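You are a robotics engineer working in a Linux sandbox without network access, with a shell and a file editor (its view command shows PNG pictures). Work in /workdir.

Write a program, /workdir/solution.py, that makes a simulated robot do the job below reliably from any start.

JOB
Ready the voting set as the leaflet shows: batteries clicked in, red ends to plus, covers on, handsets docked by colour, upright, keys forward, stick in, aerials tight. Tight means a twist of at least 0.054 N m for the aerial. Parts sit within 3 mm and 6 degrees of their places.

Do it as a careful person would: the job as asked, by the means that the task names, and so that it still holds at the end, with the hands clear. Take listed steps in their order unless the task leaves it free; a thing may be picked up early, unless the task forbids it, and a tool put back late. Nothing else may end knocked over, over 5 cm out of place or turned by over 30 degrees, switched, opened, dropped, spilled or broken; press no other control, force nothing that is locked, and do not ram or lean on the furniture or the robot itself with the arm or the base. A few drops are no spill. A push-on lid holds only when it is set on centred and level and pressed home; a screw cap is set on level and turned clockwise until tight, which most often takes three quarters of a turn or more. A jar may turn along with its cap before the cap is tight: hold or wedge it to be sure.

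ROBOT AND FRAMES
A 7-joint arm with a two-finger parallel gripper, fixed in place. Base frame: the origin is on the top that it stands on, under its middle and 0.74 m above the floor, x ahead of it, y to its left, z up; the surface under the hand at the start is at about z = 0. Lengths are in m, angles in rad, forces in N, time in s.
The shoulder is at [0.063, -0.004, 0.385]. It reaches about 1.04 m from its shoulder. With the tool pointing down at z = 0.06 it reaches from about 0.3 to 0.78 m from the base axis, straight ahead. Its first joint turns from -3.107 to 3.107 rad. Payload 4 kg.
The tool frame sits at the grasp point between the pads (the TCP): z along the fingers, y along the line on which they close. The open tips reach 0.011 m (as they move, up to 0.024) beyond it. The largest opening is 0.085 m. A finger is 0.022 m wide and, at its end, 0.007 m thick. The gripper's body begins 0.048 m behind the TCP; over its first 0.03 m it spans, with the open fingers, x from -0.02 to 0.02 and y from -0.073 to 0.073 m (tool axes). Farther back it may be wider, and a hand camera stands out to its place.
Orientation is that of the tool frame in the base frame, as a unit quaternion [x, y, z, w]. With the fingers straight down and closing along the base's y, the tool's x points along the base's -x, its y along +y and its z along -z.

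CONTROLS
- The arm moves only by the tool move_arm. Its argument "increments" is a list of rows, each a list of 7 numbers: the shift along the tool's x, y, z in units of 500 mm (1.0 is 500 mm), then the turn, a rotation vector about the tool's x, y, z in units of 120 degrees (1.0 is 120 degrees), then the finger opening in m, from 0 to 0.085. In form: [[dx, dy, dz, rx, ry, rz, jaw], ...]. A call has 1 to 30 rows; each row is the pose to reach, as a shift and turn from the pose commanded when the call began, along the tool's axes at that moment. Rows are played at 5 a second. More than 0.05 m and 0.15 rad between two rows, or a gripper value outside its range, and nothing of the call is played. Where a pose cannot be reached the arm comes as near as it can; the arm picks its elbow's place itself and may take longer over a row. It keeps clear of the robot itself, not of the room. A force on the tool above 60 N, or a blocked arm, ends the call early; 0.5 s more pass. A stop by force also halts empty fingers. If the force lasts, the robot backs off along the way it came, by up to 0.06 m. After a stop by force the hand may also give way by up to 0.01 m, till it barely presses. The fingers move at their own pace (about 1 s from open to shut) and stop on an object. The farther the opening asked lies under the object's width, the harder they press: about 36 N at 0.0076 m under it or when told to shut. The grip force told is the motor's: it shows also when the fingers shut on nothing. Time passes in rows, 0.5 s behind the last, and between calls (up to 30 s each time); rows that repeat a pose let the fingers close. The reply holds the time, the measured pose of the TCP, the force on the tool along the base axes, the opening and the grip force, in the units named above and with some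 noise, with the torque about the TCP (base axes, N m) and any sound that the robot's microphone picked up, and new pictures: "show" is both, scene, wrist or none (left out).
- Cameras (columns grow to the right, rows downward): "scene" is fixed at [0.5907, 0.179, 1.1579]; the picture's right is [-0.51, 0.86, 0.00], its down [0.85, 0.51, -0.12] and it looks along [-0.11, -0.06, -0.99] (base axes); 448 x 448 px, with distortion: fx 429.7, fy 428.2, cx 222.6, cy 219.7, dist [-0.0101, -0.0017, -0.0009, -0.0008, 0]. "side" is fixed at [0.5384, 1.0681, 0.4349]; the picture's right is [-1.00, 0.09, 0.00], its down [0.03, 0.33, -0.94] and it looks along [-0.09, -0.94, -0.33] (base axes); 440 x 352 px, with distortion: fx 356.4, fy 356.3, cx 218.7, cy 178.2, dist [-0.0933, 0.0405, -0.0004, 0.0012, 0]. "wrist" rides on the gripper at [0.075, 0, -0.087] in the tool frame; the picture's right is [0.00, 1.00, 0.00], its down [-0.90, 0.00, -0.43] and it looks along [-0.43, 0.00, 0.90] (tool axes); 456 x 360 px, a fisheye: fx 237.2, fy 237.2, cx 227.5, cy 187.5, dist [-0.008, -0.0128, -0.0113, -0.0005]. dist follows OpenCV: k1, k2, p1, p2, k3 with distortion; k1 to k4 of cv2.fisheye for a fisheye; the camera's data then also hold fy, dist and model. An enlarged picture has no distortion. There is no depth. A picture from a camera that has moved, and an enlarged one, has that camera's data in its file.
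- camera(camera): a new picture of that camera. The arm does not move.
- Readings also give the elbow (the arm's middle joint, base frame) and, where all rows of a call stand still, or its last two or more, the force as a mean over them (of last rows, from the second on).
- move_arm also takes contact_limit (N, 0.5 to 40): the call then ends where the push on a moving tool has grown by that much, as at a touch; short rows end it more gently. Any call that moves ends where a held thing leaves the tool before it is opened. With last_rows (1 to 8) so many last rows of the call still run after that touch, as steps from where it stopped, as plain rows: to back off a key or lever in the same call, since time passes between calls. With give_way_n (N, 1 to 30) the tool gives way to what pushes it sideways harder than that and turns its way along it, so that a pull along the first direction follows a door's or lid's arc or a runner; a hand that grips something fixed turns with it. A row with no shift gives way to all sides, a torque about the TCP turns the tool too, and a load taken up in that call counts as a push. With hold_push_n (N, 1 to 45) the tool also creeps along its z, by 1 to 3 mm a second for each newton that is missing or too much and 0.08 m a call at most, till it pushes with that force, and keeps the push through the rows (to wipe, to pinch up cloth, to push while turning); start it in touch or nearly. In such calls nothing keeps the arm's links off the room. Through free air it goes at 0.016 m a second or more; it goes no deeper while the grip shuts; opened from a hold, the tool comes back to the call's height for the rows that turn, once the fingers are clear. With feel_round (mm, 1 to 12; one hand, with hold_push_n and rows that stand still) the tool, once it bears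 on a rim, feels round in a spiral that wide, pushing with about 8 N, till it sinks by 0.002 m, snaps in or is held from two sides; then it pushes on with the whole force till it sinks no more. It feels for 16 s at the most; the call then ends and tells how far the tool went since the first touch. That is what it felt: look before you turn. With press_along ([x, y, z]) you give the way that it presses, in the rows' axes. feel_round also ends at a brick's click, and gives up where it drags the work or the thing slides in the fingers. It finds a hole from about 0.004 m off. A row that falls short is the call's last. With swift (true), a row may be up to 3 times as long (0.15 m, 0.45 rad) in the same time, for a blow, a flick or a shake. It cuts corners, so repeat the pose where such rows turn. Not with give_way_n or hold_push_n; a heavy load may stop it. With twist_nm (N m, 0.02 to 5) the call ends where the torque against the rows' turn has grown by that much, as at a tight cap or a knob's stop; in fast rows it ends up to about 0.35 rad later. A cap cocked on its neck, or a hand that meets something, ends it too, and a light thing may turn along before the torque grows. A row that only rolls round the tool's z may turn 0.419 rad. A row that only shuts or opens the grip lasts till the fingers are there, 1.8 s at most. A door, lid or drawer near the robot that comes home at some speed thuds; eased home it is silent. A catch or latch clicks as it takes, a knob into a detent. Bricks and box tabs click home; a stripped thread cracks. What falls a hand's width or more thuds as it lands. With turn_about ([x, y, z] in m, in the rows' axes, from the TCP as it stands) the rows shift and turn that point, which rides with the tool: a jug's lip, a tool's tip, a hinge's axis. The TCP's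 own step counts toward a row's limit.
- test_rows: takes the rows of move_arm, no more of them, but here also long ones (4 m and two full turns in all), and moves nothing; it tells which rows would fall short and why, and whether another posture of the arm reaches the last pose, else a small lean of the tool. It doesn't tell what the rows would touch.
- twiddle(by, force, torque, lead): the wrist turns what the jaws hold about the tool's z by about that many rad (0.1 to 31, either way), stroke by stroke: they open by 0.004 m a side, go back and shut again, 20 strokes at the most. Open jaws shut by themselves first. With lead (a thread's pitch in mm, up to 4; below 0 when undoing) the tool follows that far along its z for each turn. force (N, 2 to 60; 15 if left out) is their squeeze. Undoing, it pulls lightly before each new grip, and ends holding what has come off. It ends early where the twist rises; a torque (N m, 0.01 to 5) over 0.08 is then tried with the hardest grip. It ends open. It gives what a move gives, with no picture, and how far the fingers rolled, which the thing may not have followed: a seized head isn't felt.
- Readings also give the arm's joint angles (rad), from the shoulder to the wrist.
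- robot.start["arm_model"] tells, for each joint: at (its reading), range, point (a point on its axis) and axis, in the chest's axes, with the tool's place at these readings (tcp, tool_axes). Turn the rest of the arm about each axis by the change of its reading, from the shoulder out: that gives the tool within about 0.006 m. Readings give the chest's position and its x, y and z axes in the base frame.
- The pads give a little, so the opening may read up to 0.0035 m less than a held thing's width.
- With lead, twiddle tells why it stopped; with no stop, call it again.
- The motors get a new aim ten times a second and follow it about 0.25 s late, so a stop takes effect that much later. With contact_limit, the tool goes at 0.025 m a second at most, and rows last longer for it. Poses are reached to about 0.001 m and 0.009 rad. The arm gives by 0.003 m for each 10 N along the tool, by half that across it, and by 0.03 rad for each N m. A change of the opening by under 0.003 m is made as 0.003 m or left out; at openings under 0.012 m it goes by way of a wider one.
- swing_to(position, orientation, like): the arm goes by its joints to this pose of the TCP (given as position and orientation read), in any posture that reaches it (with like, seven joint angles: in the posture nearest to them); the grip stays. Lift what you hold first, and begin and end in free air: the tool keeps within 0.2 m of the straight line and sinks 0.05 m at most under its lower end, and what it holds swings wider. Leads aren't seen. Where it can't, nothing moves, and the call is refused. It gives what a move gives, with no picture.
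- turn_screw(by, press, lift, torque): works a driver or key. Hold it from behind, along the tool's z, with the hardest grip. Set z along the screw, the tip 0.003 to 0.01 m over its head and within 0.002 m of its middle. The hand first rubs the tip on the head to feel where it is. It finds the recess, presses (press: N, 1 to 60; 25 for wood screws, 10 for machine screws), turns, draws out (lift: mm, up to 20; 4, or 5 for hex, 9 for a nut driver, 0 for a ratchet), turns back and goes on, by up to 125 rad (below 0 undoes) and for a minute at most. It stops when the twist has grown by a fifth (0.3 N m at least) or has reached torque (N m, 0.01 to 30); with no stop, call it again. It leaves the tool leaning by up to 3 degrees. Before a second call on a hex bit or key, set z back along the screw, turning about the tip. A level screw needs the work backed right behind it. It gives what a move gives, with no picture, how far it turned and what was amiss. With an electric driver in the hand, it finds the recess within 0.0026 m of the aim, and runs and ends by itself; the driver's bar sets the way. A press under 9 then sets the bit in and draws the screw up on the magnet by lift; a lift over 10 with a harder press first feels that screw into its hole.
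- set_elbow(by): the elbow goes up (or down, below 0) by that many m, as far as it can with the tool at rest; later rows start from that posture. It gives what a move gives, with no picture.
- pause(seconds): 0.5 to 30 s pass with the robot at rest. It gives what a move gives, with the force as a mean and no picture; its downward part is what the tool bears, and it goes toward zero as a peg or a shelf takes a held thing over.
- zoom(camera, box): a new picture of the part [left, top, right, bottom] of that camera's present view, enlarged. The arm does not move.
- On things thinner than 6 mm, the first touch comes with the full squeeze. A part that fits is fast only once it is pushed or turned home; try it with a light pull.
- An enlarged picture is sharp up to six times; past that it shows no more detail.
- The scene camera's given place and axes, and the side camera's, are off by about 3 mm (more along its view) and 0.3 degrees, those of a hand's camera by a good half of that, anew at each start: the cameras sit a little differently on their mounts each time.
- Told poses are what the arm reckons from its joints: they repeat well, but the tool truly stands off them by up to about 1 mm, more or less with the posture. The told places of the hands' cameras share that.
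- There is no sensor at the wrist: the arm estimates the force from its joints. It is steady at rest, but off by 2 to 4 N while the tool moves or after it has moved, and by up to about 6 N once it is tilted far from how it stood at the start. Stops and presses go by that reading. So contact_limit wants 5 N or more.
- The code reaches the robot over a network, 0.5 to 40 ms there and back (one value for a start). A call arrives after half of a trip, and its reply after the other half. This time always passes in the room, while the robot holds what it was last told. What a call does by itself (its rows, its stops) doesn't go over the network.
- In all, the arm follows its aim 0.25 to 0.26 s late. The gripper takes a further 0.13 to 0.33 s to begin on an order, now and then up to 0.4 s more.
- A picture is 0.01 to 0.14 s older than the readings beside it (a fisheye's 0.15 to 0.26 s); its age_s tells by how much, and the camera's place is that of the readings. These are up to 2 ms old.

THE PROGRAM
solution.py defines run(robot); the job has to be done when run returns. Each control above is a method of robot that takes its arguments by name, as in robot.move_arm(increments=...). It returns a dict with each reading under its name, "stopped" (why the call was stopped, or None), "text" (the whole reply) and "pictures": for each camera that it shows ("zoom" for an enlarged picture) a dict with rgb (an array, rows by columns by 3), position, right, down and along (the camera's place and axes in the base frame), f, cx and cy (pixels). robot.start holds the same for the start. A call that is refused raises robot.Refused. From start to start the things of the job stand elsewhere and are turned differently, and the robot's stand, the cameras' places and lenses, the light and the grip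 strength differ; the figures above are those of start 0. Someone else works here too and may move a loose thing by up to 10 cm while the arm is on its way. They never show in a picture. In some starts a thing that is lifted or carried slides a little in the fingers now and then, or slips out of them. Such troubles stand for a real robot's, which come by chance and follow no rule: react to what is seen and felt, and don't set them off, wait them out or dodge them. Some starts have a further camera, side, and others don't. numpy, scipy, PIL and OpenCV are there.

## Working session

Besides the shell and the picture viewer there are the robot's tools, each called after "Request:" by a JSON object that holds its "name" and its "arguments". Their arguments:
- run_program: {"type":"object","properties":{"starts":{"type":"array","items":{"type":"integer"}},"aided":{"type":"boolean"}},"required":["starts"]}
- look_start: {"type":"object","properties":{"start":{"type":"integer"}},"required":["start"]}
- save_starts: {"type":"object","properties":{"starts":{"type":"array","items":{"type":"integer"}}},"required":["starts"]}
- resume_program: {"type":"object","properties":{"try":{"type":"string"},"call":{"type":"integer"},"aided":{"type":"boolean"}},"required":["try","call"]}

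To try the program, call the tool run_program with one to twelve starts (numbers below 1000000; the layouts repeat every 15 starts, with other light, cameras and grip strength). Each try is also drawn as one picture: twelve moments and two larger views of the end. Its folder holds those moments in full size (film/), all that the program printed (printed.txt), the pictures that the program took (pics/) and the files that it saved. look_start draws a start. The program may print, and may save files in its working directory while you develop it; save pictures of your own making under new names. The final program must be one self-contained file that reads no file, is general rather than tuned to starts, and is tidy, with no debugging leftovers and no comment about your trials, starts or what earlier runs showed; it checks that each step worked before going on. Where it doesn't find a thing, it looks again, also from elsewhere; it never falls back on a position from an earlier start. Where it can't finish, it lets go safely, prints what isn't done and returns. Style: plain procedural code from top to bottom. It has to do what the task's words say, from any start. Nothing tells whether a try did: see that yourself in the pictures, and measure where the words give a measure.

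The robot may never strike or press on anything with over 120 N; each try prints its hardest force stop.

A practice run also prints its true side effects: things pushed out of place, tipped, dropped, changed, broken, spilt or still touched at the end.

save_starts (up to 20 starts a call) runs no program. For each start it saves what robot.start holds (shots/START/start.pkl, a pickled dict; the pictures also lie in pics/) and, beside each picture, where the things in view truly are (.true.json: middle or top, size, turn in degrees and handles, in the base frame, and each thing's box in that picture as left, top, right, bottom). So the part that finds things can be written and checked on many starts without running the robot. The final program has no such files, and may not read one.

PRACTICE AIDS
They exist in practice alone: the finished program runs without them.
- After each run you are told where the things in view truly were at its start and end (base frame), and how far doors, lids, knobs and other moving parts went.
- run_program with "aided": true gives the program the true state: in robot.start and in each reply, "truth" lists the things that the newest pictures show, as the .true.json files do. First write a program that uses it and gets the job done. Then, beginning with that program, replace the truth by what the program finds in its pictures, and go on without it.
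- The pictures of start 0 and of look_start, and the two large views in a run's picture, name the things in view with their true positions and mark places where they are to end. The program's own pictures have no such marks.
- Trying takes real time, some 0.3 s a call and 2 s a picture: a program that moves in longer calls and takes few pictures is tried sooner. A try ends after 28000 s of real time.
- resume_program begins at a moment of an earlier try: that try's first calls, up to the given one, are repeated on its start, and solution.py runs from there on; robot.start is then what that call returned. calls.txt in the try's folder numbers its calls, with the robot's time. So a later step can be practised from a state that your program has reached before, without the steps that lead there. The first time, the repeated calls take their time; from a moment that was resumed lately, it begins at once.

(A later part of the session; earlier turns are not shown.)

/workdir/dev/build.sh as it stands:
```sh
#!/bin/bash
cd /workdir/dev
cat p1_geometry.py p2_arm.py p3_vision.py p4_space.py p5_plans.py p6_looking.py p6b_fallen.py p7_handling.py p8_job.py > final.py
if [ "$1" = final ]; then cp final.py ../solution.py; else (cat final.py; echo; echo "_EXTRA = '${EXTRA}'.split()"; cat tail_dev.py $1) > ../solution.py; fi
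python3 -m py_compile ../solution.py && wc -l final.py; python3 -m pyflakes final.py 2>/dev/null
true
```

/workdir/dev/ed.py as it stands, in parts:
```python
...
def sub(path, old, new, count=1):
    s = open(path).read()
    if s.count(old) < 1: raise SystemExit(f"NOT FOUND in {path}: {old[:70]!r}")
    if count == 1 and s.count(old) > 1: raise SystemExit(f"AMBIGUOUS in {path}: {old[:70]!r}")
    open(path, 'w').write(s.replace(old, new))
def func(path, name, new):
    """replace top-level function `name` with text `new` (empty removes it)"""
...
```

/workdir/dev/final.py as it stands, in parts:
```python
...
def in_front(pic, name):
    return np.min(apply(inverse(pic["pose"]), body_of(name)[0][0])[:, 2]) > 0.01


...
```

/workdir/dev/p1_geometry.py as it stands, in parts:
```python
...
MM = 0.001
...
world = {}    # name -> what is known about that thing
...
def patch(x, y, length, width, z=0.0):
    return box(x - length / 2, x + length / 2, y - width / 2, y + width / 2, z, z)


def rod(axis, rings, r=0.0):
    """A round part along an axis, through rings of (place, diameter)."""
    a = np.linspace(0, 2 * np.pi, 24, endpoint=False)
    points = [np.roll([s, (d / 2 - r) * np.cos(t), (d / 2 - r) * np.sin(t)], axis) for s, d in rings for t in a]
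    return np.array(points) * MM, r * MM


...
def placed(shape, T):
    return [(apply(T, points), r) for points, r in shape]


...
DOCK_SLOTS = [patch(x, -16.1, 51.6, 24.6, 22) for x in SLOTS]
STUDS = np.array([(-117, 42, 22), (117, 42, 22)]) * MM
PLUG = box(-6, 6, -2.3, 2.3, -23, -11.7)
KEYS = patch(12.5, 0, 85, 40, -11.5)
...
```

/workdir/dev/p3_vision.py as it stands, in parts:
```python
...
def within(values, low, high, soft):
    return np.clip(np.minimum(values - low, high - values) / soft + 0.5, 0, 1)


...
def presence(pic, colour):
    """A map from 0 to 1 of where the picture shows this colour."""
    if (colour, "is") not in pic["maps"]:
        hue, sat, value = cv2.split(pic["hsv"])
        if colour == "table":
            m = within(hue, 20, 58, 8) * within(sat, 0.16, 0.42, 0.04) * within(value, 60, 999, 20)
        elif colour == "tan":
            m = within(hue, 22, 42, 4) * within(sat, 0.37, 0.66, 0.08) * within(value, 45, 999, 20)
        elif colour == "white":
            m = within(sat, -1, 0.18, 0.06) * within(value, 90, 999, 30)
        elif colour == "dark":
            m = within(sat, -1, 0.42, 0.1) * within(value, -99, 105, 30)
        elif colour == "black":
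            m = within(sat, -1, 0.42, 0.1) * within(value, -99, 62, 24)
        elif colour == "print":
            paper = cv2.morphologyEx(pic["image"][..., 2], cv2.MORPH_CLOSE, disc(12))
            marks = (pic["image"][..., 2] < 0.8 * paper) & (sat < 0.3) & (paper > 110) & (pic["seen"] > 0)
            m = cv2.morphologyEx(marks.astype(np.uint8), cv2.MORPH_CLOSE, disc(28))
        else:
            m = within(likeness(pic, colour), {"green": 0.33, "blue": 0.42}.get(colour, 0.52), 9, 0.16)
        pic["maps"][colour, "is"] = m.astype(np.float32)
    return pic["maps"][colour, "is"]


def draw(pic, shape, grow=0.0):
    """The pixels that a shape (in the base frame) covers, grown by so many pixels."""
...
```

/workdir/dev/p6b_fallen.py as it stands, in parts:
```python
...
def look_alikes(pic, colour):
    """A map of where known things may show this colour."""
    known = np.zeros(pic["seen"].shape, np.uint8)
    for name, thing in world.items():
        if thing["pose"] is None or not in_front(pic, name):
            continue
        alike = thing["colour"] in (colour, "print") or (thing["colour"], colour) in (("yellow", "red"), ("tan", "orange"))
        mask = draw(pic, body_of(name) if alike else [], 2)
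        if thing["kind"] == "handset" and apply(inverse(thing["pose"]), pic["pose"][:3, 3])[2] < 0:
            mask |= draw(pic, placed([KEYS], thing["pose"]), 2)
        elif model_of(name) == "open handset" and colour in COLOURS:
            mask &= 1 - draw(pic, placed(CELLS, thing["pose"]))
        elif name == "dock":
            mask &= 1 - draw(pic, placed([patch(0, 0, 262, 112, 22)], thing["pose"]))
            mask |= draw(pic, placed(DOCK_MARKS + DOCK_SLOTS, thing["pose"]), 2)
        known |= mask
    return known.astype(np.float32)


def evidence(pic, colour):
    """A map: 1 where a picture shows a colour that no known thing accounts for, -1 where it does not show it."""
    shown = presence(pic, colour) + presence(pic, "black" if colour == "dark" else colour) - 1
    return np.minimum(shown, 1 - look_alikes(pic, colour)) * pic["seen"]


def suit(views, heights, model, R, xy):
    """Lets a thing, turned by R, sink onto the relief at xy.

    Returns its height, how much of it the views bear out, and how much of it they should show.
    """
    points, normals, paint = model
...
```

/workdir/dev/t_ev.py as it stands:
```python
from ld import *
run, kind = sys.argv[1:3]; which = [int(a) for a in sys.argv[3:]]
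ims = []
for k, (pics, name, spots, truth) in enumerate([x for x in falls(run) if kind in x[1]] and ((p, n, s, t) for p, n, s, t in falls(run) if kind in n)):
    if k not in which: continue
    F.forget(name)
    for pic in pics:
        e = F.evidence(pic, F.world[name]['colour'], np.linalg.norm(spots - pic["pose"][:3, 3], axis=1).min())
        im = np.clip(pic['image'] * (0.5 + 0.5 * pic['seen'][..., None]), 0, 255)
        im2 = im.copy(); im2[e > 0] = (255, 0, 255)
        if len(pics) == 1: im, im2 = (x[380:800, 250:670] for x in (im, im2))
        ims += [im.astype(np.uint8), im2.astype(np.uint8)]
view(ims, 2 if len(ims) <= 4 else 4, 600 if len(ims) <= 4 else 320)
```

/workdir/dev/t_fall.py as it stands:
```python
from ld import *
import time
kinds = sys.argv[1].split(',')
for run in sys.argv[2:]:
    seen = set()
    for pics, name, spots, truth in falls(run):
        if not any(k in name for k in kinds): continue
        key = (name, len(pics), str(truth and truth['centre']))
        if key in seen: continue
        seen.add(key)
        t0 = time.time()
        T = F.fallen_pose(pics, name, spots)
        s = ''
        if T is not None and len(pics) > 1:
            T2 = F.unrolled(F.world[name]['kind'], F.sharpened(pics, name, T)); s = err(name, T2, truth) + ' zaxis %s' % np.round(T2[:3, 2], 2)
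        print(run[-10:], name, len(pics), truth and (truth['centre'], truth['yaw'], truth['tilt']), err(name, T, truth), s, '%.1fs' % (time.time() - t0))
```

View /workdir/dev/a.png

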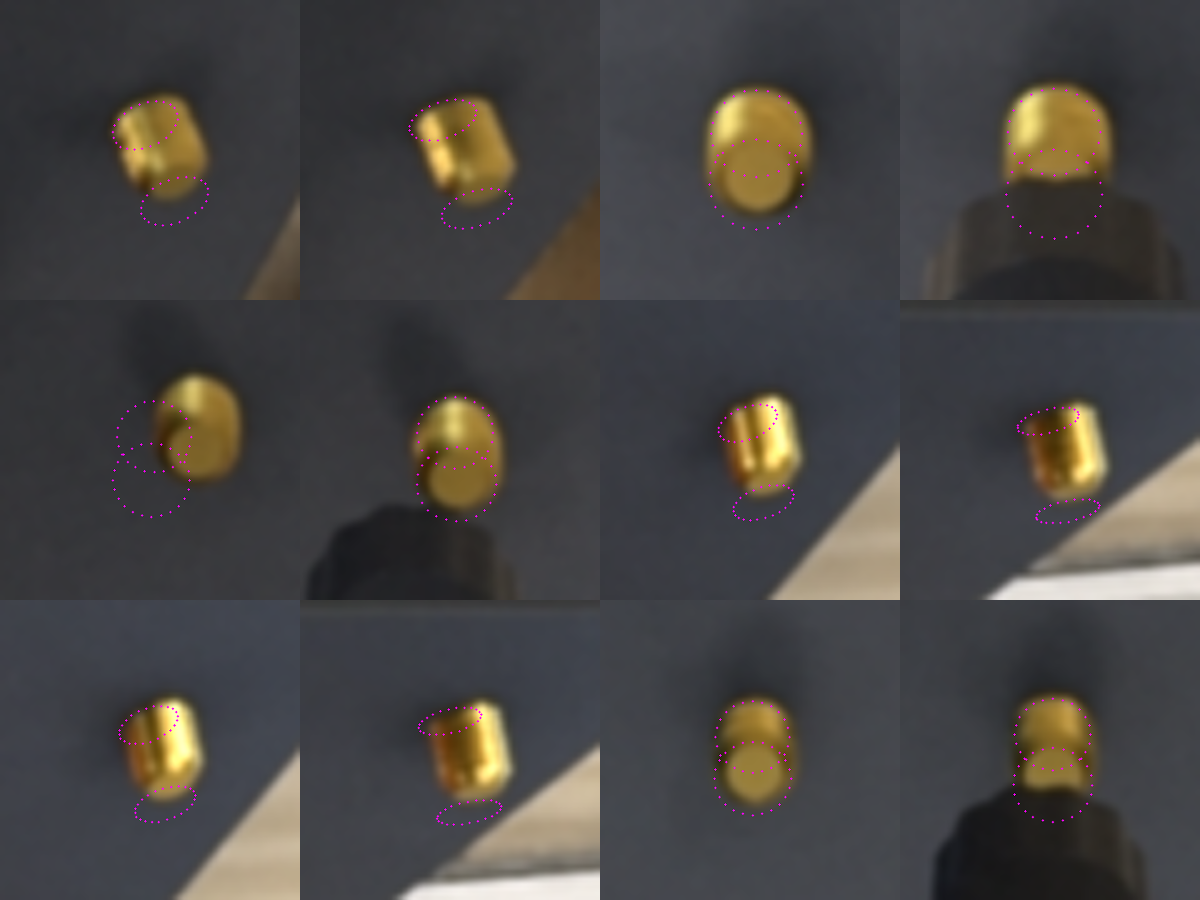

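```bash
cd /workdir/dev && python3 - <<'E'
from ed import *
func('p6b_fallen.py', 'evidence', '''
def evidence(pic, colour):
    """A map: 1 where a picture shows a colour that no known thing accounts for, -1 where it does not show it."""
    shown = 2 * presence(pic, colour) - 1
    if colour == "dark" and world["dock"]["pose"] is not None and in_front(pic, "dock"):
        value = pic["hsv"][..., 2]
        top = draw(pic, placed(DOCK_TOP, world["dock"]["pose"])) * presence(pic, colour) * pic["seen"] > 0.9
        if top.any():
            shown[top] = 2 * within(value[top] / np.median(value[top]), -9, 0.72, 0.2) - 1
    return np.minimum(shown, 1 - look_alikes(pic, colour)) * pic["seen"]
''')
sub('p3_vision.py', '''        elif colour == "black":
            m = within(sat, -1, 0.42, 0.1) * within(value, -99, 62, 24)
''', '')
sub('p6b_fallen.py', '''            mask &= 1 - draw(pic, placed([patch(0, 0, 262, 112, 22)], thing["pose"]))
''', '''            mask &= 1 - draw(pic, placed(DOCK_TOP, thing["pose"]))
''')
sub('p1_geometry.py', '''STUDS = np.array([(-117, 42, 22), (117, 42, 22)]) * MM
''', '''DOCK_TOP = [patch(0, 0, 269.6, 119.8, 22)]
STUDS = np.array([(-117, 42, 22), (117, 42, 22)]) * MM
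STUD_PINS = [(rod(2, [(0, 6), (7, 6), (8.5, 4)])[0] + stud, 0.0) for stud in STUDS]
''')
E
./build.sh; python3 t_fall.py aerial 032_start3;  python3 t_ev.py 032_start3 aerial 0 1
```

```text
2332 final.py
032_start3 aerial 2 1 ([0.293, -0.237, 0.046], -124.0, 0) (  1.5   0.6  -0.5 y  57 t   0)  0.7s
032_start3 aerial 2 2 ([0.293, -0.237, 0.046], -124.0, 0) None  1.0s
032_start3 aerial 2 1 ([0.339, -0.059, 0.091], -8.0, 0) (-44.6 -177.2 -45.5 y -65 t   0)  0.7s
032_start3 aerial 2 2 ([0.339, -0.059, 0.091], -8.0, 0) None  1.0sTraceback (most recent call last):
  File "/workdir/dev/t_ev.py", line 8, in <module>
    e = F.evidence(pic, F.world[name]['colour'], np.linalg.norm(spots - pic["pose"][:3, 3], axis=1).min())
TypeError: evidence() takes 2 positional arguments but 3 were given
```

View /workdir/dev/a.png

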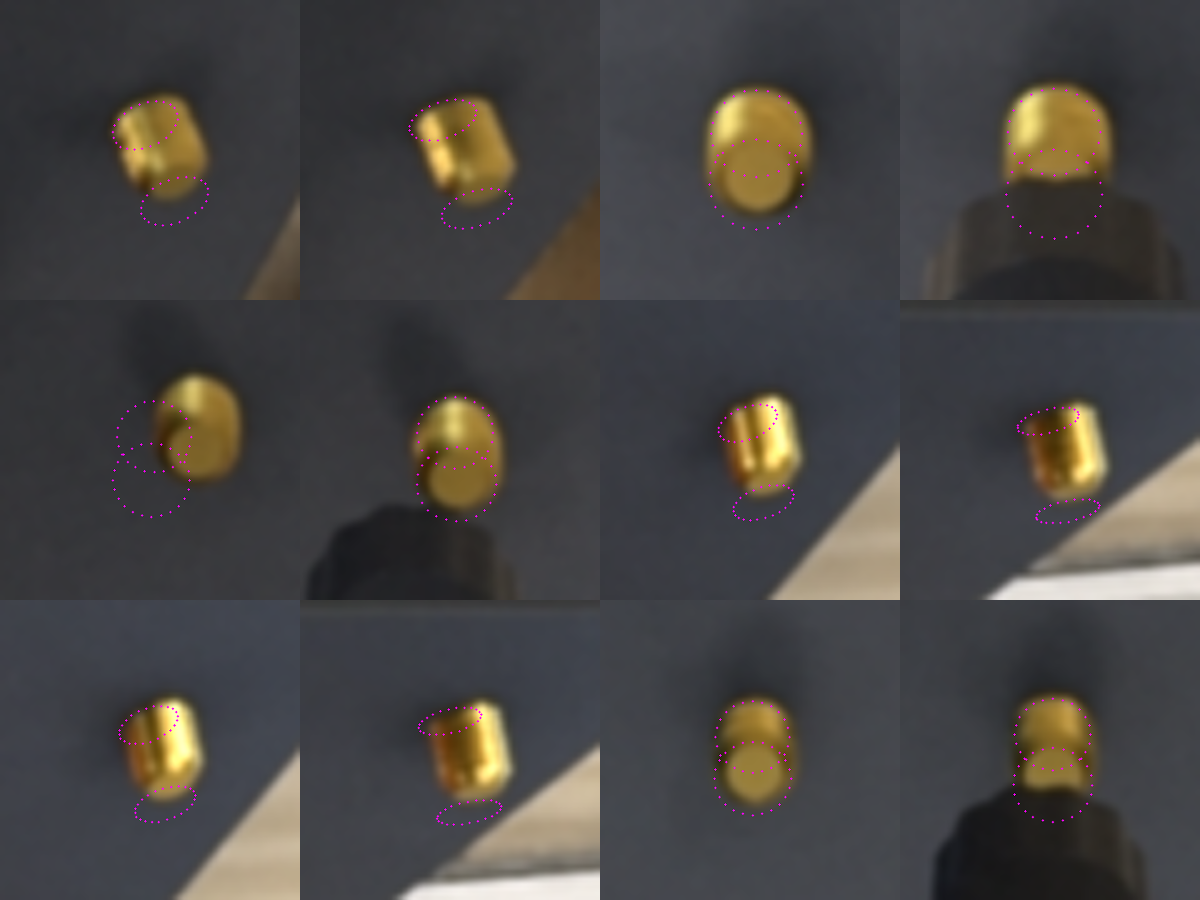

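```bash
cd /workdir/dev; wc -l p*.py; ls ../runs | tail -8; cat p1_geometry.py
```

```text
   198 p1_geometry.py
    79 p2_arm.py
   271 p3_vision.py
   312 p4_space.py
   216 p5_plans.py
   406 p6_looking.py
   239 p6b_fallen.py
   256 p7_handling.py
   355 p8_job.py
  2332 total
028_start1
028_start3
029_start0
029_start2
029_start3
030_start2
031_start0
032_start3
"""Readies the voting set: batteries, covers, handsets, receiver stick, aerials.

Poses are 4 x 4 matrices in the base frame; lengths are in m, angles in rad.
"""
import itertools

import cv2
import numpy as np
from scipy.spatial import ConvexHull
from scipy.spatial.transform import Rotation

MM = 0.001
DEG = np.pi / 180
X, Y, Z = np.eye(3)
COLOURS = ("orange", "green", "blue")

bot = {}      # the robot, its last readings and its calibration
world = {}    # name -> what is known about that thing


# ---------------------------------------------------------------- poses

def unit(v):
    return np.asarray(v, float) / (np.linalg.norm(v) + 1e-12)


def pose(R=None, p=(0, 0, 0)):
    T = np.eye(4)
    if R is not None:
        T[:3, :3] = R
    T[:3, 3] = p
    return T


def shift(x=0.0, y=0.0, z=0.0):
    return pose(None, (x, y, z))


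def turn(axis, angle=1.0):
    return pose(cv2.Rodrigues(np.asarray(axis, float) * angle)[0])


def inverse(T):
    return pose(T[:3, :3].T, -T[:3, :3].T @ T[:3, 3])


def apply(T, points):
    return np.asarray(points, float) @ T[:3, :3].T + T[:3, 3]


def moved(T, v):
    return shift(*v) @ T


def flat(x, y, z, yaw):
    return shift(x, y, z) @ turn(Z, yaw)


def yaw_of(T):
    return np.arctan2(T[1, 0], T[0, 0])


def rotvec(R):
    return Rotation.from_matrix(R[:3, :3]).as_rotvec()


def gap(A, B):
    """Distance and angle between two poses."""
    return np.linalg.norm(A[:3, 3] - B[:3, 3]), np.linalg.norm(rotvec(inverse(A) @ B))


def between(A, B, t):
    T = A @ turn(rotvec(inverse(A) @ B), t)
    T[:3, 3] = (1 - t) * A[:3, 3] + t * B[:3, 3]
    return T


def levelled(T):
    """The nearest pose in which a thing rests on one of its faces."""
    k = np.argmax(np.abs(T[2, :3]))
    axis = np.cross(T[:3, k] * np.sign(T[2, k]), Z)
    return pose(turn(unit(axis), np.arcsin(np.linalg.norm(axis)))[:3, :3] @ T[:3, :3], T[:3, 3])


def hand_down(p, yaw, pitch=0.0, roll=0.0):
    """Tool pose with the camera's side toward yaw; pitch swings the fingers toward that side."""
    return flat(*p, yaw) @ turn(X, np.pi) @ turn(Y, pitch) @ turn(X, roll)


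# ---------------------------------------------------------------- shapes (given in mm)
# A shape is a list of convex parts, each a set of points and a radius of rounding.

def box(x0, x1, y0, y1, z0, z1, r=0.0):
    corners = itertools.product((x0 + r, x1 - r), (y0 + r, y1 - r), (z0 + r, z1 - r))
    return np.array(list(corners), float) * MM, r * MM


def patch(x, y, length, width, z=0.0):
    return box(x - length / 2, x + length / 2, y - width / 2, y + width / 2, z, z)


def rod(axis, rings, r=0.0):
    """A round part along an axis, through rings of (place, diameter)."""
    a = np.linspace(0, 2 * np.pi, 24, endpoint=False)
    points = [np.roll([s, (d / 2 - r) * np.cos(t), (d / 2 - r) * np.sin(t)], axis) for s, d in rings for t in a]
    return np.array(points) * MM, r * MM


def tip_reach(width):
    """How far the finger tips stand beyond the TCP at this opening."""
    return np.sqrt(0.05715 ** 2 - (width / 2 - 0.006) ** 2) - 0.03298


def pad(width, side):
    tip, y = tip_reach(width) / MM, width / 2 / MM
    rim = [(s * (11 - 3.6 + 3.6 * np.cos(a)), tip - 3.6 + 3.6 * np.sin(a))
           for s in (1, -1) for a in np.linspace(0, np.pi / 2, 5)]
    rim += [(11, tip - 36), (-11, tip - 36)]
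    return np.array([(x, side * d, z) for x, z in rim for d in (y, y + 6.6)]) * MM, 0.0


def finger_backs(width):
    """What stands behind the pads: finger bones, links and the gripper's body."""
    tip, y = tip_reach(width) / MM, width / 2 / MM
    parts = [box(-20, 20, -40, 40, -90, -47)]
    for side in (1, -1):
        knuckle = box(-15, 15, side * (y + 1), side * (y + 22), tip - 50, tip - 37)[0]
        root = box(-20, 20, side * 6, side * 62, -78, -70)[0]
        parts += [box(-8, 8, side * (y + 6), side * (y + 13.5), tip - 40, tip - 4),
                  (np.vstack([knuckle, root]), 0.0)]
    return parts


def fingers(width):
    return [pad(width, 1), pad(width, -1)] + finger_backs(width)


def placed(shape, T):
    return [(apply(T, points), r) for points, r in shape]


def rectangle(half_x, half_y, z, count=32):
    """Points spread round a rectangle, in m."""
    corners = np.array([[1, 1], [-1, 1], [-1, -1], [1, -1], [1, 1]]) * [half_x, half_y]
    way = np.cumsum([0, half_x, half_y, half_x, half_y])
    s = (np.arange(count) + 0.5) / count * way[-1]
    return np.column_stack([np.interp(s, way, corners[:, 0]), np.interp(s, way, corners[:, 1]), np.full(count, z)])


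def grid(xs, ys, zs):
    return np.array(list(itertools.product(xs, ys, zs)), float)


# ---------------------------------------------------------------- the things
# Each frame lies in the middle of its thing; the leaflet's lies in its lower edge.
# battery: x to the red end.  handset: x to the top, z to the back.  cover: z to the outside.
# stick and aerial: z away from the plug or nut.  dock and leaflet: y to the back.

HALF = {kind: np.array(size) * MM / 2 for kind, size in {
    "battery": (50, 14.2, 14.2), "cover": (66, 50, 11), "handset": (124, 50, 23), "stick": (19, 9.5, 46),
    "aerial": (14, 14, 91), "dock": (270, 120, 44), "holder": (140, 40, 22), "rack": (186, 62, 10),
    "leaflet": (420, 314, 0)}.items()}
SHAPES = {
    "battery": [rod(0, [(-24.2, 14.2), (23.2, 14.2)], 0.5)],
    "cover": [box(-33, 33, -25, 25, -5.5, 5.2, 0.6)],
    "handset": [box(-62, 62, -25, 25, -11.5, 11.5, 1.8)],
    "open handset": [box(-62, -30.4, -25, 25, -11.5, 11.5, 1.8), box(36.4, 62, -25, 25, -11.5, 11.5, 1.8),
                     box(-62, 62, -25, 25, -11.5, 1.2, 1.8), box(-27, 33, -21.5, 21.5, 0, 4)],
    "stick": [box(-9.45, 9.45, -4.75, 4.75, -11.7, 23, 1.0)],
    "aerial": [rod(2, [(-45.5, 12.9), (-0.7, 14), (42.5, 7.9), (45.5, 4.1)])],
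    "dock": [box(-134.8, 134.8, -59.9, 59.9, -22, 22)],
    "holder": [box(-70, 70, -20, 20, -11, 11)],
    "rack": [box(-93, 93, -31, 31, -5, 5)],
    "leaflet": [(np.array([[x, y, z] for x in (-210, 210) for y, z in ((0, 4), (157, 270))]) * MM, 0.0)]}
PAINT = {"battery": "battery", "stick": "white", "aerial": "dark", "dock": "dark", "holder": "tan", "rack": "tan",
         "leaflet": "white"}

LEVEL = np.eye(4)
UPRIGHT = turn(Y, -90 * DEG)
FACES = [LEVEL, turn(X, np.pi)] + [turn(axis, a * DEG) for axis in (X, Y) for a in (90, -90)]
RESTS = {"handset": [LEVEL, UPRIGHT] + FACES[1:4], "cover": [LEVEL] + FACES[2:4], "battery": [LEVEL],
         "stick": [LEVEL] + FACES[2:4], "aerial": [LEVEL] + FACES[4:]}

SHEET = shift(0, 0.0785, 0.137) @ turn(X, 59.5 * DEG)
SLOTS = (-80, 0, 80)
DOCK_MARKS = [patch(x, -44.1, 50.2, 12.2, 22) for x in SLOTS] + [patch(40, 40, 18.1, 11.1, 22)]
DOCK_SLOTS = [patch(x, -16.1, 51.6, 24.6, 22) for x in SLOTS]
DOCK_TOP = [patch(0, 0, 269.6, 119.8, 22)]
STUDS = np.array([(-117, 42, 22), (117, 42, 22)]) * MM
STUD_PINS = [(rod(2, [(0, 6), (7, 6), (8.5, 4)])[0] + stud, 0.0) for stud in STUDS]
PLUG = box(-6, 6, -2.3, 2.3, -23, -11.7)
KEYS = patch(12.5, 0, 85, 40, -11.5)
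CELLS = [patch(3, y, 48, 12, 4) for y in (-9, 9)]
CELL_PRINT = [patch(1.85, y, 38.1, 9.7, -6.5) for y in (-8.9, 8.9)]
HOLLOWS = {"dock": [patch(x, -16.1, 54, 27, -1.5) for x in SLOTS] + [patch(40, 40, 15, 8, 18.5)],
           "rack": [patch(x, 0, 17, 54, 0) for x in range(-75, 76, 30)],
           "holder": [patch(x, 0, 17, 17, -7) for x in (-50, 50)] + [patch(0, 0, 22, 12, 1)],
           "open handset": [patch(3, 0, 56, 35, -3.4)]}
```

```bash
cd /workdir/dev; cat p6_looking.py
```

```text
# ---------------------------------------------------------------- finding things

SURE = {"leaflet": 0.55, "dock": 0.7, "handset": 0.68, "cover": 0.72, "battery": 0.55, "rack": 0.45, "holder": 0.42,
        "stick": 0.55, "aerial": 0.55}
WIDE_REACHES = (7, 4, 2.5, 2)
CLOSE_REACHES = (20, 12) + WIDE_REACHES


def layers_of(pic, name):
    layers = [(pic, shape_of(name), PAINT.get(world[name]["kind"], world[name]["colour"]))]
    return layers + [(pic, DOCK_MARKS, "bright"), (pic, DOCK_SLOTS, "dark")] if name == "dock" else layers


def robot_shape(q):
    """The outline of the arm in a posture, and of its stand."""
    (tool,), (points,), _ = forward(q[None])
    shape = [(points[[1, 3]], 0.06), (points[[3, 5]], 0.06), (np.array([points[5], apply(tool, -0.1 * Z)]), 0.052)]
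    shape += placed(fingers(bot["width"]) + [box(30, 105, -50, 50, -185, -80), box(-70, -30, -20, 20, -130, -80)], tool)
    return shape + [(apply(T, grid((-1, 1), (-1, 1), (-1, 1)) * half), 0.0) for T, half in STAND[:3]]


def scene_picture(raw):
    pic = prepared(raw)
    pic["pose"] = moved(pic["pose"], bot["scene error"])
    hide(pic, robot_shape(bot["joints"]), 2)
    return pic


def hand_picture(raw):
    pic = prepared(raw, bot["gain"], bot["mount error"])
    if raw.get("model") == "fisheye":
        rows, columns = np.indices(pic["seen"].shape)
        pic["seen"] *= np.hypot(columns - pic["cx"], rows - pic["cy"]) < 0.97 * pic["f"]
    hide(pic, placed(fingers(bot["width"]), bot["tool"]), 4)
    return pic


def wide_view():
    rest()
    return hand_picture(bot["robot"].camera(camera="wrist")["pictures"]["wrist"])


def close_up(points):
    """An enlarged picture of these points from the hand's camera."""
    rest()
    view = dict(bot["robot"].start["pictures"]["wrist"], pose=bot["tool"] @ CAMERA_MOUNT)
    uv = project(view, points)
    middle, half = (uv.min(0) + uv.max(0)) / 2, np.clip(np.ptp(uv, axis=0).max() / 2 + 14, 30, 150)
    size = np.array(view["rgb"].shape[1::-1])
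    middle = np.clip(middle, half, size - half)
    frame = [int(v) for v in (*(middle - half), *(middle + half))]
    return hand_picture(bot["robot"].zoom(camera="wrist", box=frame)["pictures"]["zoom"])


def from_above(pics):
    """Joins pictures taken from one point into an evenly lit view of the table from straight above."""
    eye, pitch = pics[0]["pose"][:3, 3], 0.0015
    xs, ys = np.meshgrid(np.arange(-0.3, 1.1, pitch), np.arange(0.8, -0.8, -pitch))
    ground = np.dstack([xs, ys, np.zeros_like(xs)])
    total, cover, seen = 0, 0, 0
    for pic in pics:
        uv = project(pic, ground)
        total = total + sample(pic["rgb"].astype(np.float32), uv)
        cover = cover + sample(np.ones_like(pic["seen"]), uv)
        seen = seen + sample(pic["seen"], uv)
    rgb = total / np.maximum(cover, 0.01)[..., None]
    view = dict(position=eye, right=X, down=-Y, along=-Z, f=eye[2] / pitch, rgb=rgb,
                cx=(eye[0] + 0.3) / pitch, cy=(0.8 - eye[1]) / pitch)
    gain = white_balance(rgb * (seen > 0.99)[..., None])
    wood = presence(prepared(view, gain), "table") * (seen > 0.99)
    light, weight = (cv2.GaussianBlur(cv2.resize(m, None, fx=0.1, fy=0.1, interpolation=cv2.INTER_AREA), (0, 0), 3)
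                     for m in (rgb * np.float32(gain) * wood[..., None], wood))
    light = cv2.resize((light + 0.01 * WOOD) / (weight[..., None] + 0.01), rgb.shape[1::-1])
    pic = prepared(view, gain * WOOD / light)
    pic["seen"] = (seen > 0.99).astype(np.float32)
    pic["table"] = np.zeros_like(pic["seen"])
    wood = cv2.morphologyEx((wood > 0.5).astype(np.uint8), cv2.MORPH_OPEN, disc(4))
    count, labels, stats, _ = cv2.connectedComponentsWithStats(wood)
    if count > 1:
        large = 1 + np.flatnonzero(stats[1:, 4] > 0.1 * stats[1:, 4].max())
        cv2.fillConvexPoly(pic["table"], cv2.convexHull(cv2.findNonZero(np.isin(labels, large).astype(np.uint8))), 1)
    return pic


def spots_on(pic, mask, step):
    """Points of the table's plane, a step apart, that a mask of the picture covers."""
    spots = grid(np.arange(-0.25, 1.05, step), np.arange(-0.75, 0.75, step), (0,))
    return spots[sample(mask, project(pic, spots)) > 0.5]


def spots_round(T, floor, radius, step):
    span = np.arange(-radius, radius + 1e-6, step)
    return grid(span + T[0, 3], span + T[1, 3], (floor,))


def in_front(pic, name):
    return np.min(apply(inverse(pic["pose"]), body_of(name)[0][0])[:, 2]) > 0.01


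def shade(pic, name):
    """A copy of the picture without what stands in front of a thing or could be taken for it."""
    pic, thing = dict(pic), world[name]
    eye, spread = pic["pose"][:3, 3], np.linspace(-1, 1, 5)
    targets = apply(thing["pose"], grid(spread, spread, (-1, 1)) * HALF[thing["kind"]])
    rays = (eye + np.linspace(0.2, 0.96, 30)[:, None, None] * (targets - eye)).reshape(1, -1, 3)
    for other, near in world.items():
        if other in (name, thing["on"], "leaflet") or near["pose"] is None or near["on"] in names("handset"):
            continue
        if not in_front(pic, other):
            continue
        if (other == bot["holds"] or near["on"] == name or near["colour"] == thing["colour"] and other != "dock"
                or distance(rays, 0.002, [(near["pose"], HALF[near["kind"]])])[0] < 0):
            hide(pic, body_of(other), 3)
    return pic


def find(pic, name, spots, reaches=(4, 2.5, 2), leniency=1.0):
    """Where, among the spots, the picture shows a thing resting as it last did; None if nowhere."""
    thing = world[name]
    kind = thing["kind"]
    T, score = search(pic, kind, thing["colour"], attitude(thing["last"]), spots)
    if score < SURE[kind] * leniency:
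        return None
    if kind == "leaflet":
        return fit(layers_of(pic, name), T, (0.02, 0.02, 0, 0, 0, 0.1), reaches=(16, 10, 6, 3))[0]
    T = fit(layers_of(pic, name)[:1], T, (0.005, 0.005, 0, 0, 0, 0.1), reaches=reaches)[0]
    twin = pose(turn(Z, np.pi)[:3, :3] @ T[:3, :3], T[:3, 3])
    if thing["last"] is None:
        return max(T, twin, key=lambda D: stripes(pic, D).max(1).sum()) if kind == "dock" else T
    return T if kind == "battery" else min(T, twin, key=lambda option: gap(option, thing["last"])[1])


def stripes(pic, dock):
    """How much of each colour (rows) shows on the stripe before each slot (columns)."""
    points = np.array([apply(dock, grid(np.arange(-18, 19, 6) + x, (-46, -42), (22,)) * MM) for x in SLOTS])
    return np.array([level_of(pic, presence(pic, colour), points)[0] for colour in COLOURS])


def first_sight(pic, name, T):
    """Notes what a thing that is seen for the first time tells: the colours of the slots, the holder's load."""
    world[name]["pose"] = T
    if name == "dock":
        levels = stripes(pic, T)
        order = max(itertools.permutations(range(3)), key=lambda order: levels[range(3), order].sum())
        bot["slots"] = {colour: SLOTS[k] * MM for colour, k in zip(COLOURS, order)}
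    if name == "holder":
        put("stick", T @ shift(0, 0, 0.024), "holder")
        for aerial, x in zip(names("aerial"), (-0.05, 0.05)):
            put(aerial, T @ shift(x, 0, 0.0385), "holder")


def spot(whole, wanted):
    """Looks for the wanted things in a view from above, first where they were; returns those that it does not show."""
    pic, missing = dict(whole), list(wanted)

    def settle_on(name, T):
        put(name, T)
        missing.remove(name)
        for member in family(name):
            hide(pic, body_of(member))

    for name, thing in world.items():
        if thing["pose"] is not None and not any(name in family(other) for other in wanted):
            hide(pic, body_of(name))
    for name in wanted:
        thing, last, step = world[name], world[name]["last"], search_step(world[name]["kind"])
        if last is not None and not thing["unsure"] and not thing["odd"]:
            T = find(pic, name, spots_round(last, 0, step, step), leniency=0.6)
            if T is not None:
                settle_on(name, last if gap(T, last)[0] < 0.006 and gap(T, last)[1] < 0.15 else T)
    for name in missing:
        forget(name)
    for name in list(missing):
        thing = world[name]
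        if thing["last"] is None or thing["kind"] not in RESTS:
            T = find(pic, name, spots_on(pic, pic["table"], search_step(thing["kind"])))
            if T is not None and thing["last"] is None:
                first_sight(pic, name, T)
        else:
            view = dict(whole)
            hide(view, [part for blank in thing["blanks"] for part in placed(shape_of(name), blank)], 4)
            T = fallen_pose([view], name, spots_on(view, view["table"] * view["seen"], 0.005))
            thing["unsure"] |= T is not None
            if T is None:
                thing["blanks"].clear()
        if T is not None:
            settle_on(name, T)
    return missing


def park(points):
    """Lifts the arm to where it hides the fewest of these points from the scene camera."""
    view = prepared(bot["robot"].start["pictures"]["scene"])
    uv = project(view, points)
    goals = [flat(0.06, 0, 0, a) @ hand_down((0.32, 0, 0.45), 0) for a in np.arange(-120, 61, 15) * DEG]
    q, cost = postures(goals)
    cost += [np.mean(sample(draw(view, robot_shape(posture)), uv)) * 100 for posture in q]
    k = np.argmin(cost + 1.5 * np.abs(q[:, 0] - bot["joints"][0]))
    travel(goals[k], q[k])
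    rest()


def scene_view():
    rows, columns = bot["robot"].start["pictures"]["scene"]["rgb"].shape[:2]
    tiles = [[x, y, x + columns // 2 + 4, y + rows // 2 + 4] for x in (0, columns // 2 - 4) for y in (0, rows // 2 - 4)]
    return from_above([scene_picture(bot["robot"].zoom(camera="scene", box=tile)["pictures"]["zoom"]) for tile in tiles])


def survey():
    """Finds all that stands on its own: with the scene camera and the arm aside, then from the hand."""
    wanted = [name for name, thing in world.items() if thing["on"] is None and name != bot["holds"]
              and (thing["last"] is not None or thing["kind"] not in ("stick", "aerial"))
              and (name != "leaflet" or thing["pose"] is None)]
    unseen = bot["table"]
    for _ in range(2):
        park(unseen)
        pic = scene_view()
        inner = spots_on(pic, cv2.erode(pic["table"], disc(50)), 0.02)
        bot["table"] = np.unique(np.vstack([bot["table"], inner]), axis=0)
        unseen = np.vstack([bot["table"][:1], spots_on(pic, pic["table"] * (1 - pic["seen"]), 0.02)])
        wanted = spot(pic, wanted)
        if not wanted:
            break
    last = next((world[name]["last"] for name in wanted if world[name]["last"] is not None), bot["tool"])
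    views = [flat(0.06, 0, 0, a) @ hand_down((r, 0, 0.26), 0, pitch)
             for a in np.arange(-100, 101, 40) * DEG for r, pitch in ((0.34, 0), (0.66, 25 * DEG))]
    views = [hand_down((*last[:2, 3], 0.24), a * 120 * DEG) for a in range(3)] + views
    for view in sorted(views, key=lambda T: gap(T, last)[0]) if wanted else ():
        (q,), (cost,) = passable([[view, view]], hand_balls(0.085) + [0, 0, 0, 0.03], obstacles())
        if wanted and cost < np.inf and np.linalg.norm(bot["table"][:, :2] - view[:2, 3], axis=1).min() < 0.1:
            travel(view, q)
            wanted = spot(from_above([wide_view()]), wanted)
    for name, thing in world.items():
        if thing["unsure"] and thing["pose"] is not None:
            examine(name)


def look_around():
    """Checks that the things near the hand are where they were, and follows any that has been moved."""
    wide = wide_view()
    for name, thing in world.items():
        if thing["pose"] is None or thing["on"] or thing["odd"] or name in (bot["holds"], "leaflet"):
            continue
        T, kind = thing["pose"], thing["kind"]
        if distance(bot["tool"][None, None, :3, 3], 0, [(T, HALF[kind])])[0] > 0.2:
            continue
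        pic, floor, how, step = shade(wide, name), extent(name)[0], attitude(T), search_step(kind)
        top = grid(np.linspace(-0.8, 0.8, 5), (-0.6, 0, 0.6), (0.5,)) * (np.abs(how[:3, :3]) @ HALF[kind])
        bare, seen = level_of(pic, presence(pic, "table"), apply(T @ inverse(how), top))
        if seen < 0.25:
            continue
        near, share = fit(layers_of(pic, name)[:1], T, (0.003, 0.003, 0, 0, 0, 0.03), reaches=WIDE_REACHES)
        if share > 0.65 and bare < 0.5 or kind in ("rack", "holder"):
            if share > 0.65 and seen > 0.95:
                put(name, near)
            continue
        found = find(pic, name, spots_round(T, floor, 3 * step, step), WIDE_REACHES)
        if found is None and bare > 0.5:
            found = find(pic, name, spots_round(T, 0, 0.12, step), WIDE_REACHES)
            if found is None:
                lost(name, "is no longer where it was")
        if found is not None and (bare > 0.5 or fit(layers_of(pic, name)[:1], found, [0] * 6, reaches=(2,))[1] > share):
            put(name, found)


def top_mark(pic, name, T):
    """How clearly a handset in this pose shows the marks of its top: keys, cover seams, red ends or plus signs."""
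    def levels(colour, xs, ys, z):
        points = np.array([apply(T, grid((x,), ys, (z,)) * MM) for x in xs])
        found, seen = level_of(pic, likeness(pic, colour), points)
        return found if seen.min() > 0.3 else found * np.nan

    cells = [world[other]["seat"][1, 3] / MM for other in family(name) if world[other]["kind"] == "battery"]
    eye = unit(apply(inverse(T), pic["pose"][:3, 3]))
    if eye[2] < 0:
        return sum(levels("dark", xs, (-19, 19), -11.5).max() for xs in ((-30, -29), (54, 55)))
    if model_of(name) == "handset":
        return sum(levels("dark", x + np.arange(-1, 1.1, 0.2), range(-20, 21, 2), 11.5).max() for x in (-30.2, 36.2))
    if cells:
        return levels("red", (21, 23), [y + side for y in cells for side in (-2, 0, 2)], 6.5).max()
    if eye[2] < 0.83:
        return np.nan
    xs = np.arange(11.3, 17.4, 0.4)
    arms = [(0, (-11.4, -6.4, 6.4, 11.4)), (-2.6, (-8.9, 8.9)), (2.6, (-8.9, 8.9))]
    return np.min([levels("pale", xs + x, ys, -6.5) for x, ys in arms], 0).max()


def close_reaches(pic, T):
    return np.geomspace(np.clip(0.003 * pic["f"] / gap(pic["pose"], T)[0], 12, 35), 2, 7)


def on_bay(pic, name, T):
    """A handset's pose refined on the dark floor and the print of its empty cells, where they show."""
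    eye, pic = apply(inverse(T), pic["pose"][:3, 3]) / MM, dict(pic)
    cells = [other for other in family(name) if world[other]["kind"] == "battery"]
    if model_of(name) != "open handset" or len(cells) == 2 or eye[2] < 0.6 * np.linalg.norm(eye):
        return T
    for other in cells:
        hide(pic, placed(SHAPES["battery"], T @ world[other]["seat"]), 6)
    rim = eye[:2] + (np.array([(-23, -17), (29, 17)]) - eye[:2]) * (eye[2] + 6.5) / (eye[2] - 4)
    (x0, y0), (x1, y1) = np.clip(rim, (-22, -16), (28, 16))
    layers = [(pic, [box(x0, x1, y0, y1, -6.5, -6.5)], "dark"), (pic, CELL_PRINT, "bright")]
    fitted, share = fit(layers, T, (0.002, 0.0005, 0, 0, 0, 0.005), T, close_reaches(pic, T))
    return fitted if share > 0.5 else T


def right_way_round(pic, name, T):
    """A handset's pose, turned end for end if its marks say so."""
    thing, twin = world[name], T @ turn(Z, np.pi)
    lead = top_mark(pic, name, T) - top_mark(pic, name, twin)
    needed = 0.3 if thing["top known"] else 0.15 if model_of(name) == "open handset" else 0.05
    thing["top known"] |= abs(lead) > needed
    return fit(layers_of(pic, name), twin, (0.002, 0.002, 0.0003, 0, 0, 0.02))[0] if lead < -needed else T


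def best_fit(pic, name, starts, slack):
    """The best of the fits from these poses to an enlarged picture; None if none is good."""
    best, needed = None, 0.35
    for start in starts:
        T, share = fit(layers_of(pic, name), start, slack, reaches=close_reaches(pic, start))
        if share > needed:
            best, needed = T, share + 0.06
        needed = max(needed, 0.55)
        if needed > 0.9:
            break
    return best


def locate(name, near=None):
    """Measures a resting thing, or the part of it near a point, in an enlarged picture."""
    thing = world[name]
    if thing["pose"] is None:
        trouble(f"the {name} has not been found")
    T, half = thing["pose"], HALF[thing["kind"]]
    points = apply(T, grid((-1, 1), (-1, 1), (-1, 1)) * (half + 0.003))
    if near is not None:
        points = apply(T, np.clip(apply(inverse(T), near) + grid((-0.07, 0.07), (-0.07, 0.07), (0,)), -half, half))
    pic = shade(close_up(points), name)
    lean = 0.02 * (thing["kind"] == "aerial" and stands(name))
    starts = [moved(T, v) for v in sorted(grid((0, -4, 4), (0, -4, 4), (0,)) * MM, key=np.linalg.norm)]
    T = best_fit(pic, name, starts, (0.004, 0.004, 0.0006, lean, lean, 0.05))
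    if T is None:
        lost(name, "does not show clearly")
    if thing["kind"] == "handset":
        T = on_bay(pic, name, right_way_round(pic, name, T))
    put(name, T, thing["on"])


def regard():
    """Measures how the held thing sits between the pads, in which it can slide and pivot; tells whether it shows.

    The stick is too small to tell its distance by, so it is taken to have slid down rather than sideways.
    """
    name, tool = bot["holds"], bot["tool"]
    pic = shade(close_up(np.vstack([part for part, _ in body_of(name)])), name)
    layers, reaches = layers_of(pic, name), close_reaches(pic, world[name]["pose"])
    T, best = fit(layers, world[name]["pose"], (0.001, 0.0003, 0.002, 0.004, 0.02, 0.004), tool, reaches)
    for x, z, pitch in sorted(grid((0, -4, 4, -9, 9), (0, 5), (0, -12, 12)), key=np.linalg.norm):
        if best < (0.5 if pitch else 0.85):
            start = tool @ shift(x * MM, 0, z * MM + 0.015) @ turn(Y, pitch * DEG) @ shift(z=-0.015) @ bot["held"]
            other, share = fit(layers, start, (0.004, 0.0003, 0.002, 0.004, 0.12, 0.004), tool, reaches)
            if share > max(0.7, best + 0.12):
                T, best = other, share
    if name == "stick":
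        sight, sideways = world[name]["pose"][:3, 3] - pic["pose"][:3, 3], np.array([1, 1, 0.06])
        T = moved(T, -sight * ((T - world[name]["pose"])[:3, 3] * sideways @ sight) / (sight * sideways @ sight))
    if best > 0.3:
        bot["held"] = inverse(tool) @ T
        put(name, T)
    return best > 0.3


def calibrate():
    """Over bare table, takes the hand camera's colour cast and, from the finger pads, its true seat."""
    spots = free_spots("stick")
    if not spots:
        trouble("there is no free place on the table")
    travel(hand_down(spots[0] + 0.15 * Z, np.arctan2(spots[0][1], spots[0][0] - 0.06)))
    set_jaw(0.085)
    bot["gain"] = white_balance(wide_view()["rgb"])
    pads, eye = [pad(bot["width"], 1), pad(bot["width"], -1)], CAMERA_MOUNT[:3, 3]
    pic = close_up(apply(bot["tool"], np.vstack([points for points, _ in pads])))
    pic.update(pose=CAMERA_MOUNT, seen=np.ones_like(pic["seen"]))
    hide(pic, finger_backs(bot["width"]), 4)
    T, share = fit([(pic, placed(pads, shift(*-eye)), "dark")], shift(*eye), [0.003] * 3 + [0.005] * 3,
                   reaches=CLOSE_REACHES)
    if share > 0.4:
        bot["mount error"] = inverse(CAMERA_MOUNT) @ inverse(T @ shift(*-eye)) @ CAMERA_MOUNT


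def align_scene():
    """Takes the scene camera's error from where the hand's camera finds the dock."""
    before = world["dock"]["pose"]
    views = [before @ hand_down((0, 0, 0.25), a * 90 * DEG, 15 * DEG) for a in range(4)]
    q, cost = passable([[view, view] for view in views], hand_balls(0.085) + [0, 0, 0, 0.01], obstacles())
    if cost.min() < np.inf:
        travel(views[cost.argmin()], q[cost.argmin()])
        pic = wide_view()
        T = find(pic, "dock", spots_round(before, 0, 0.03, 0.015), WIDE_REACHES)
        if T is not None and gap(T, before)[0] < 0.025:
            bot["scene error"] = T[:3, 3] - before[:3, 3]
            for name, thing in world.items():
                if thing["on"] is None and thing["pose"] is not None:
                    put(name, moved(thing["pose"], bot["scene error"]))
```

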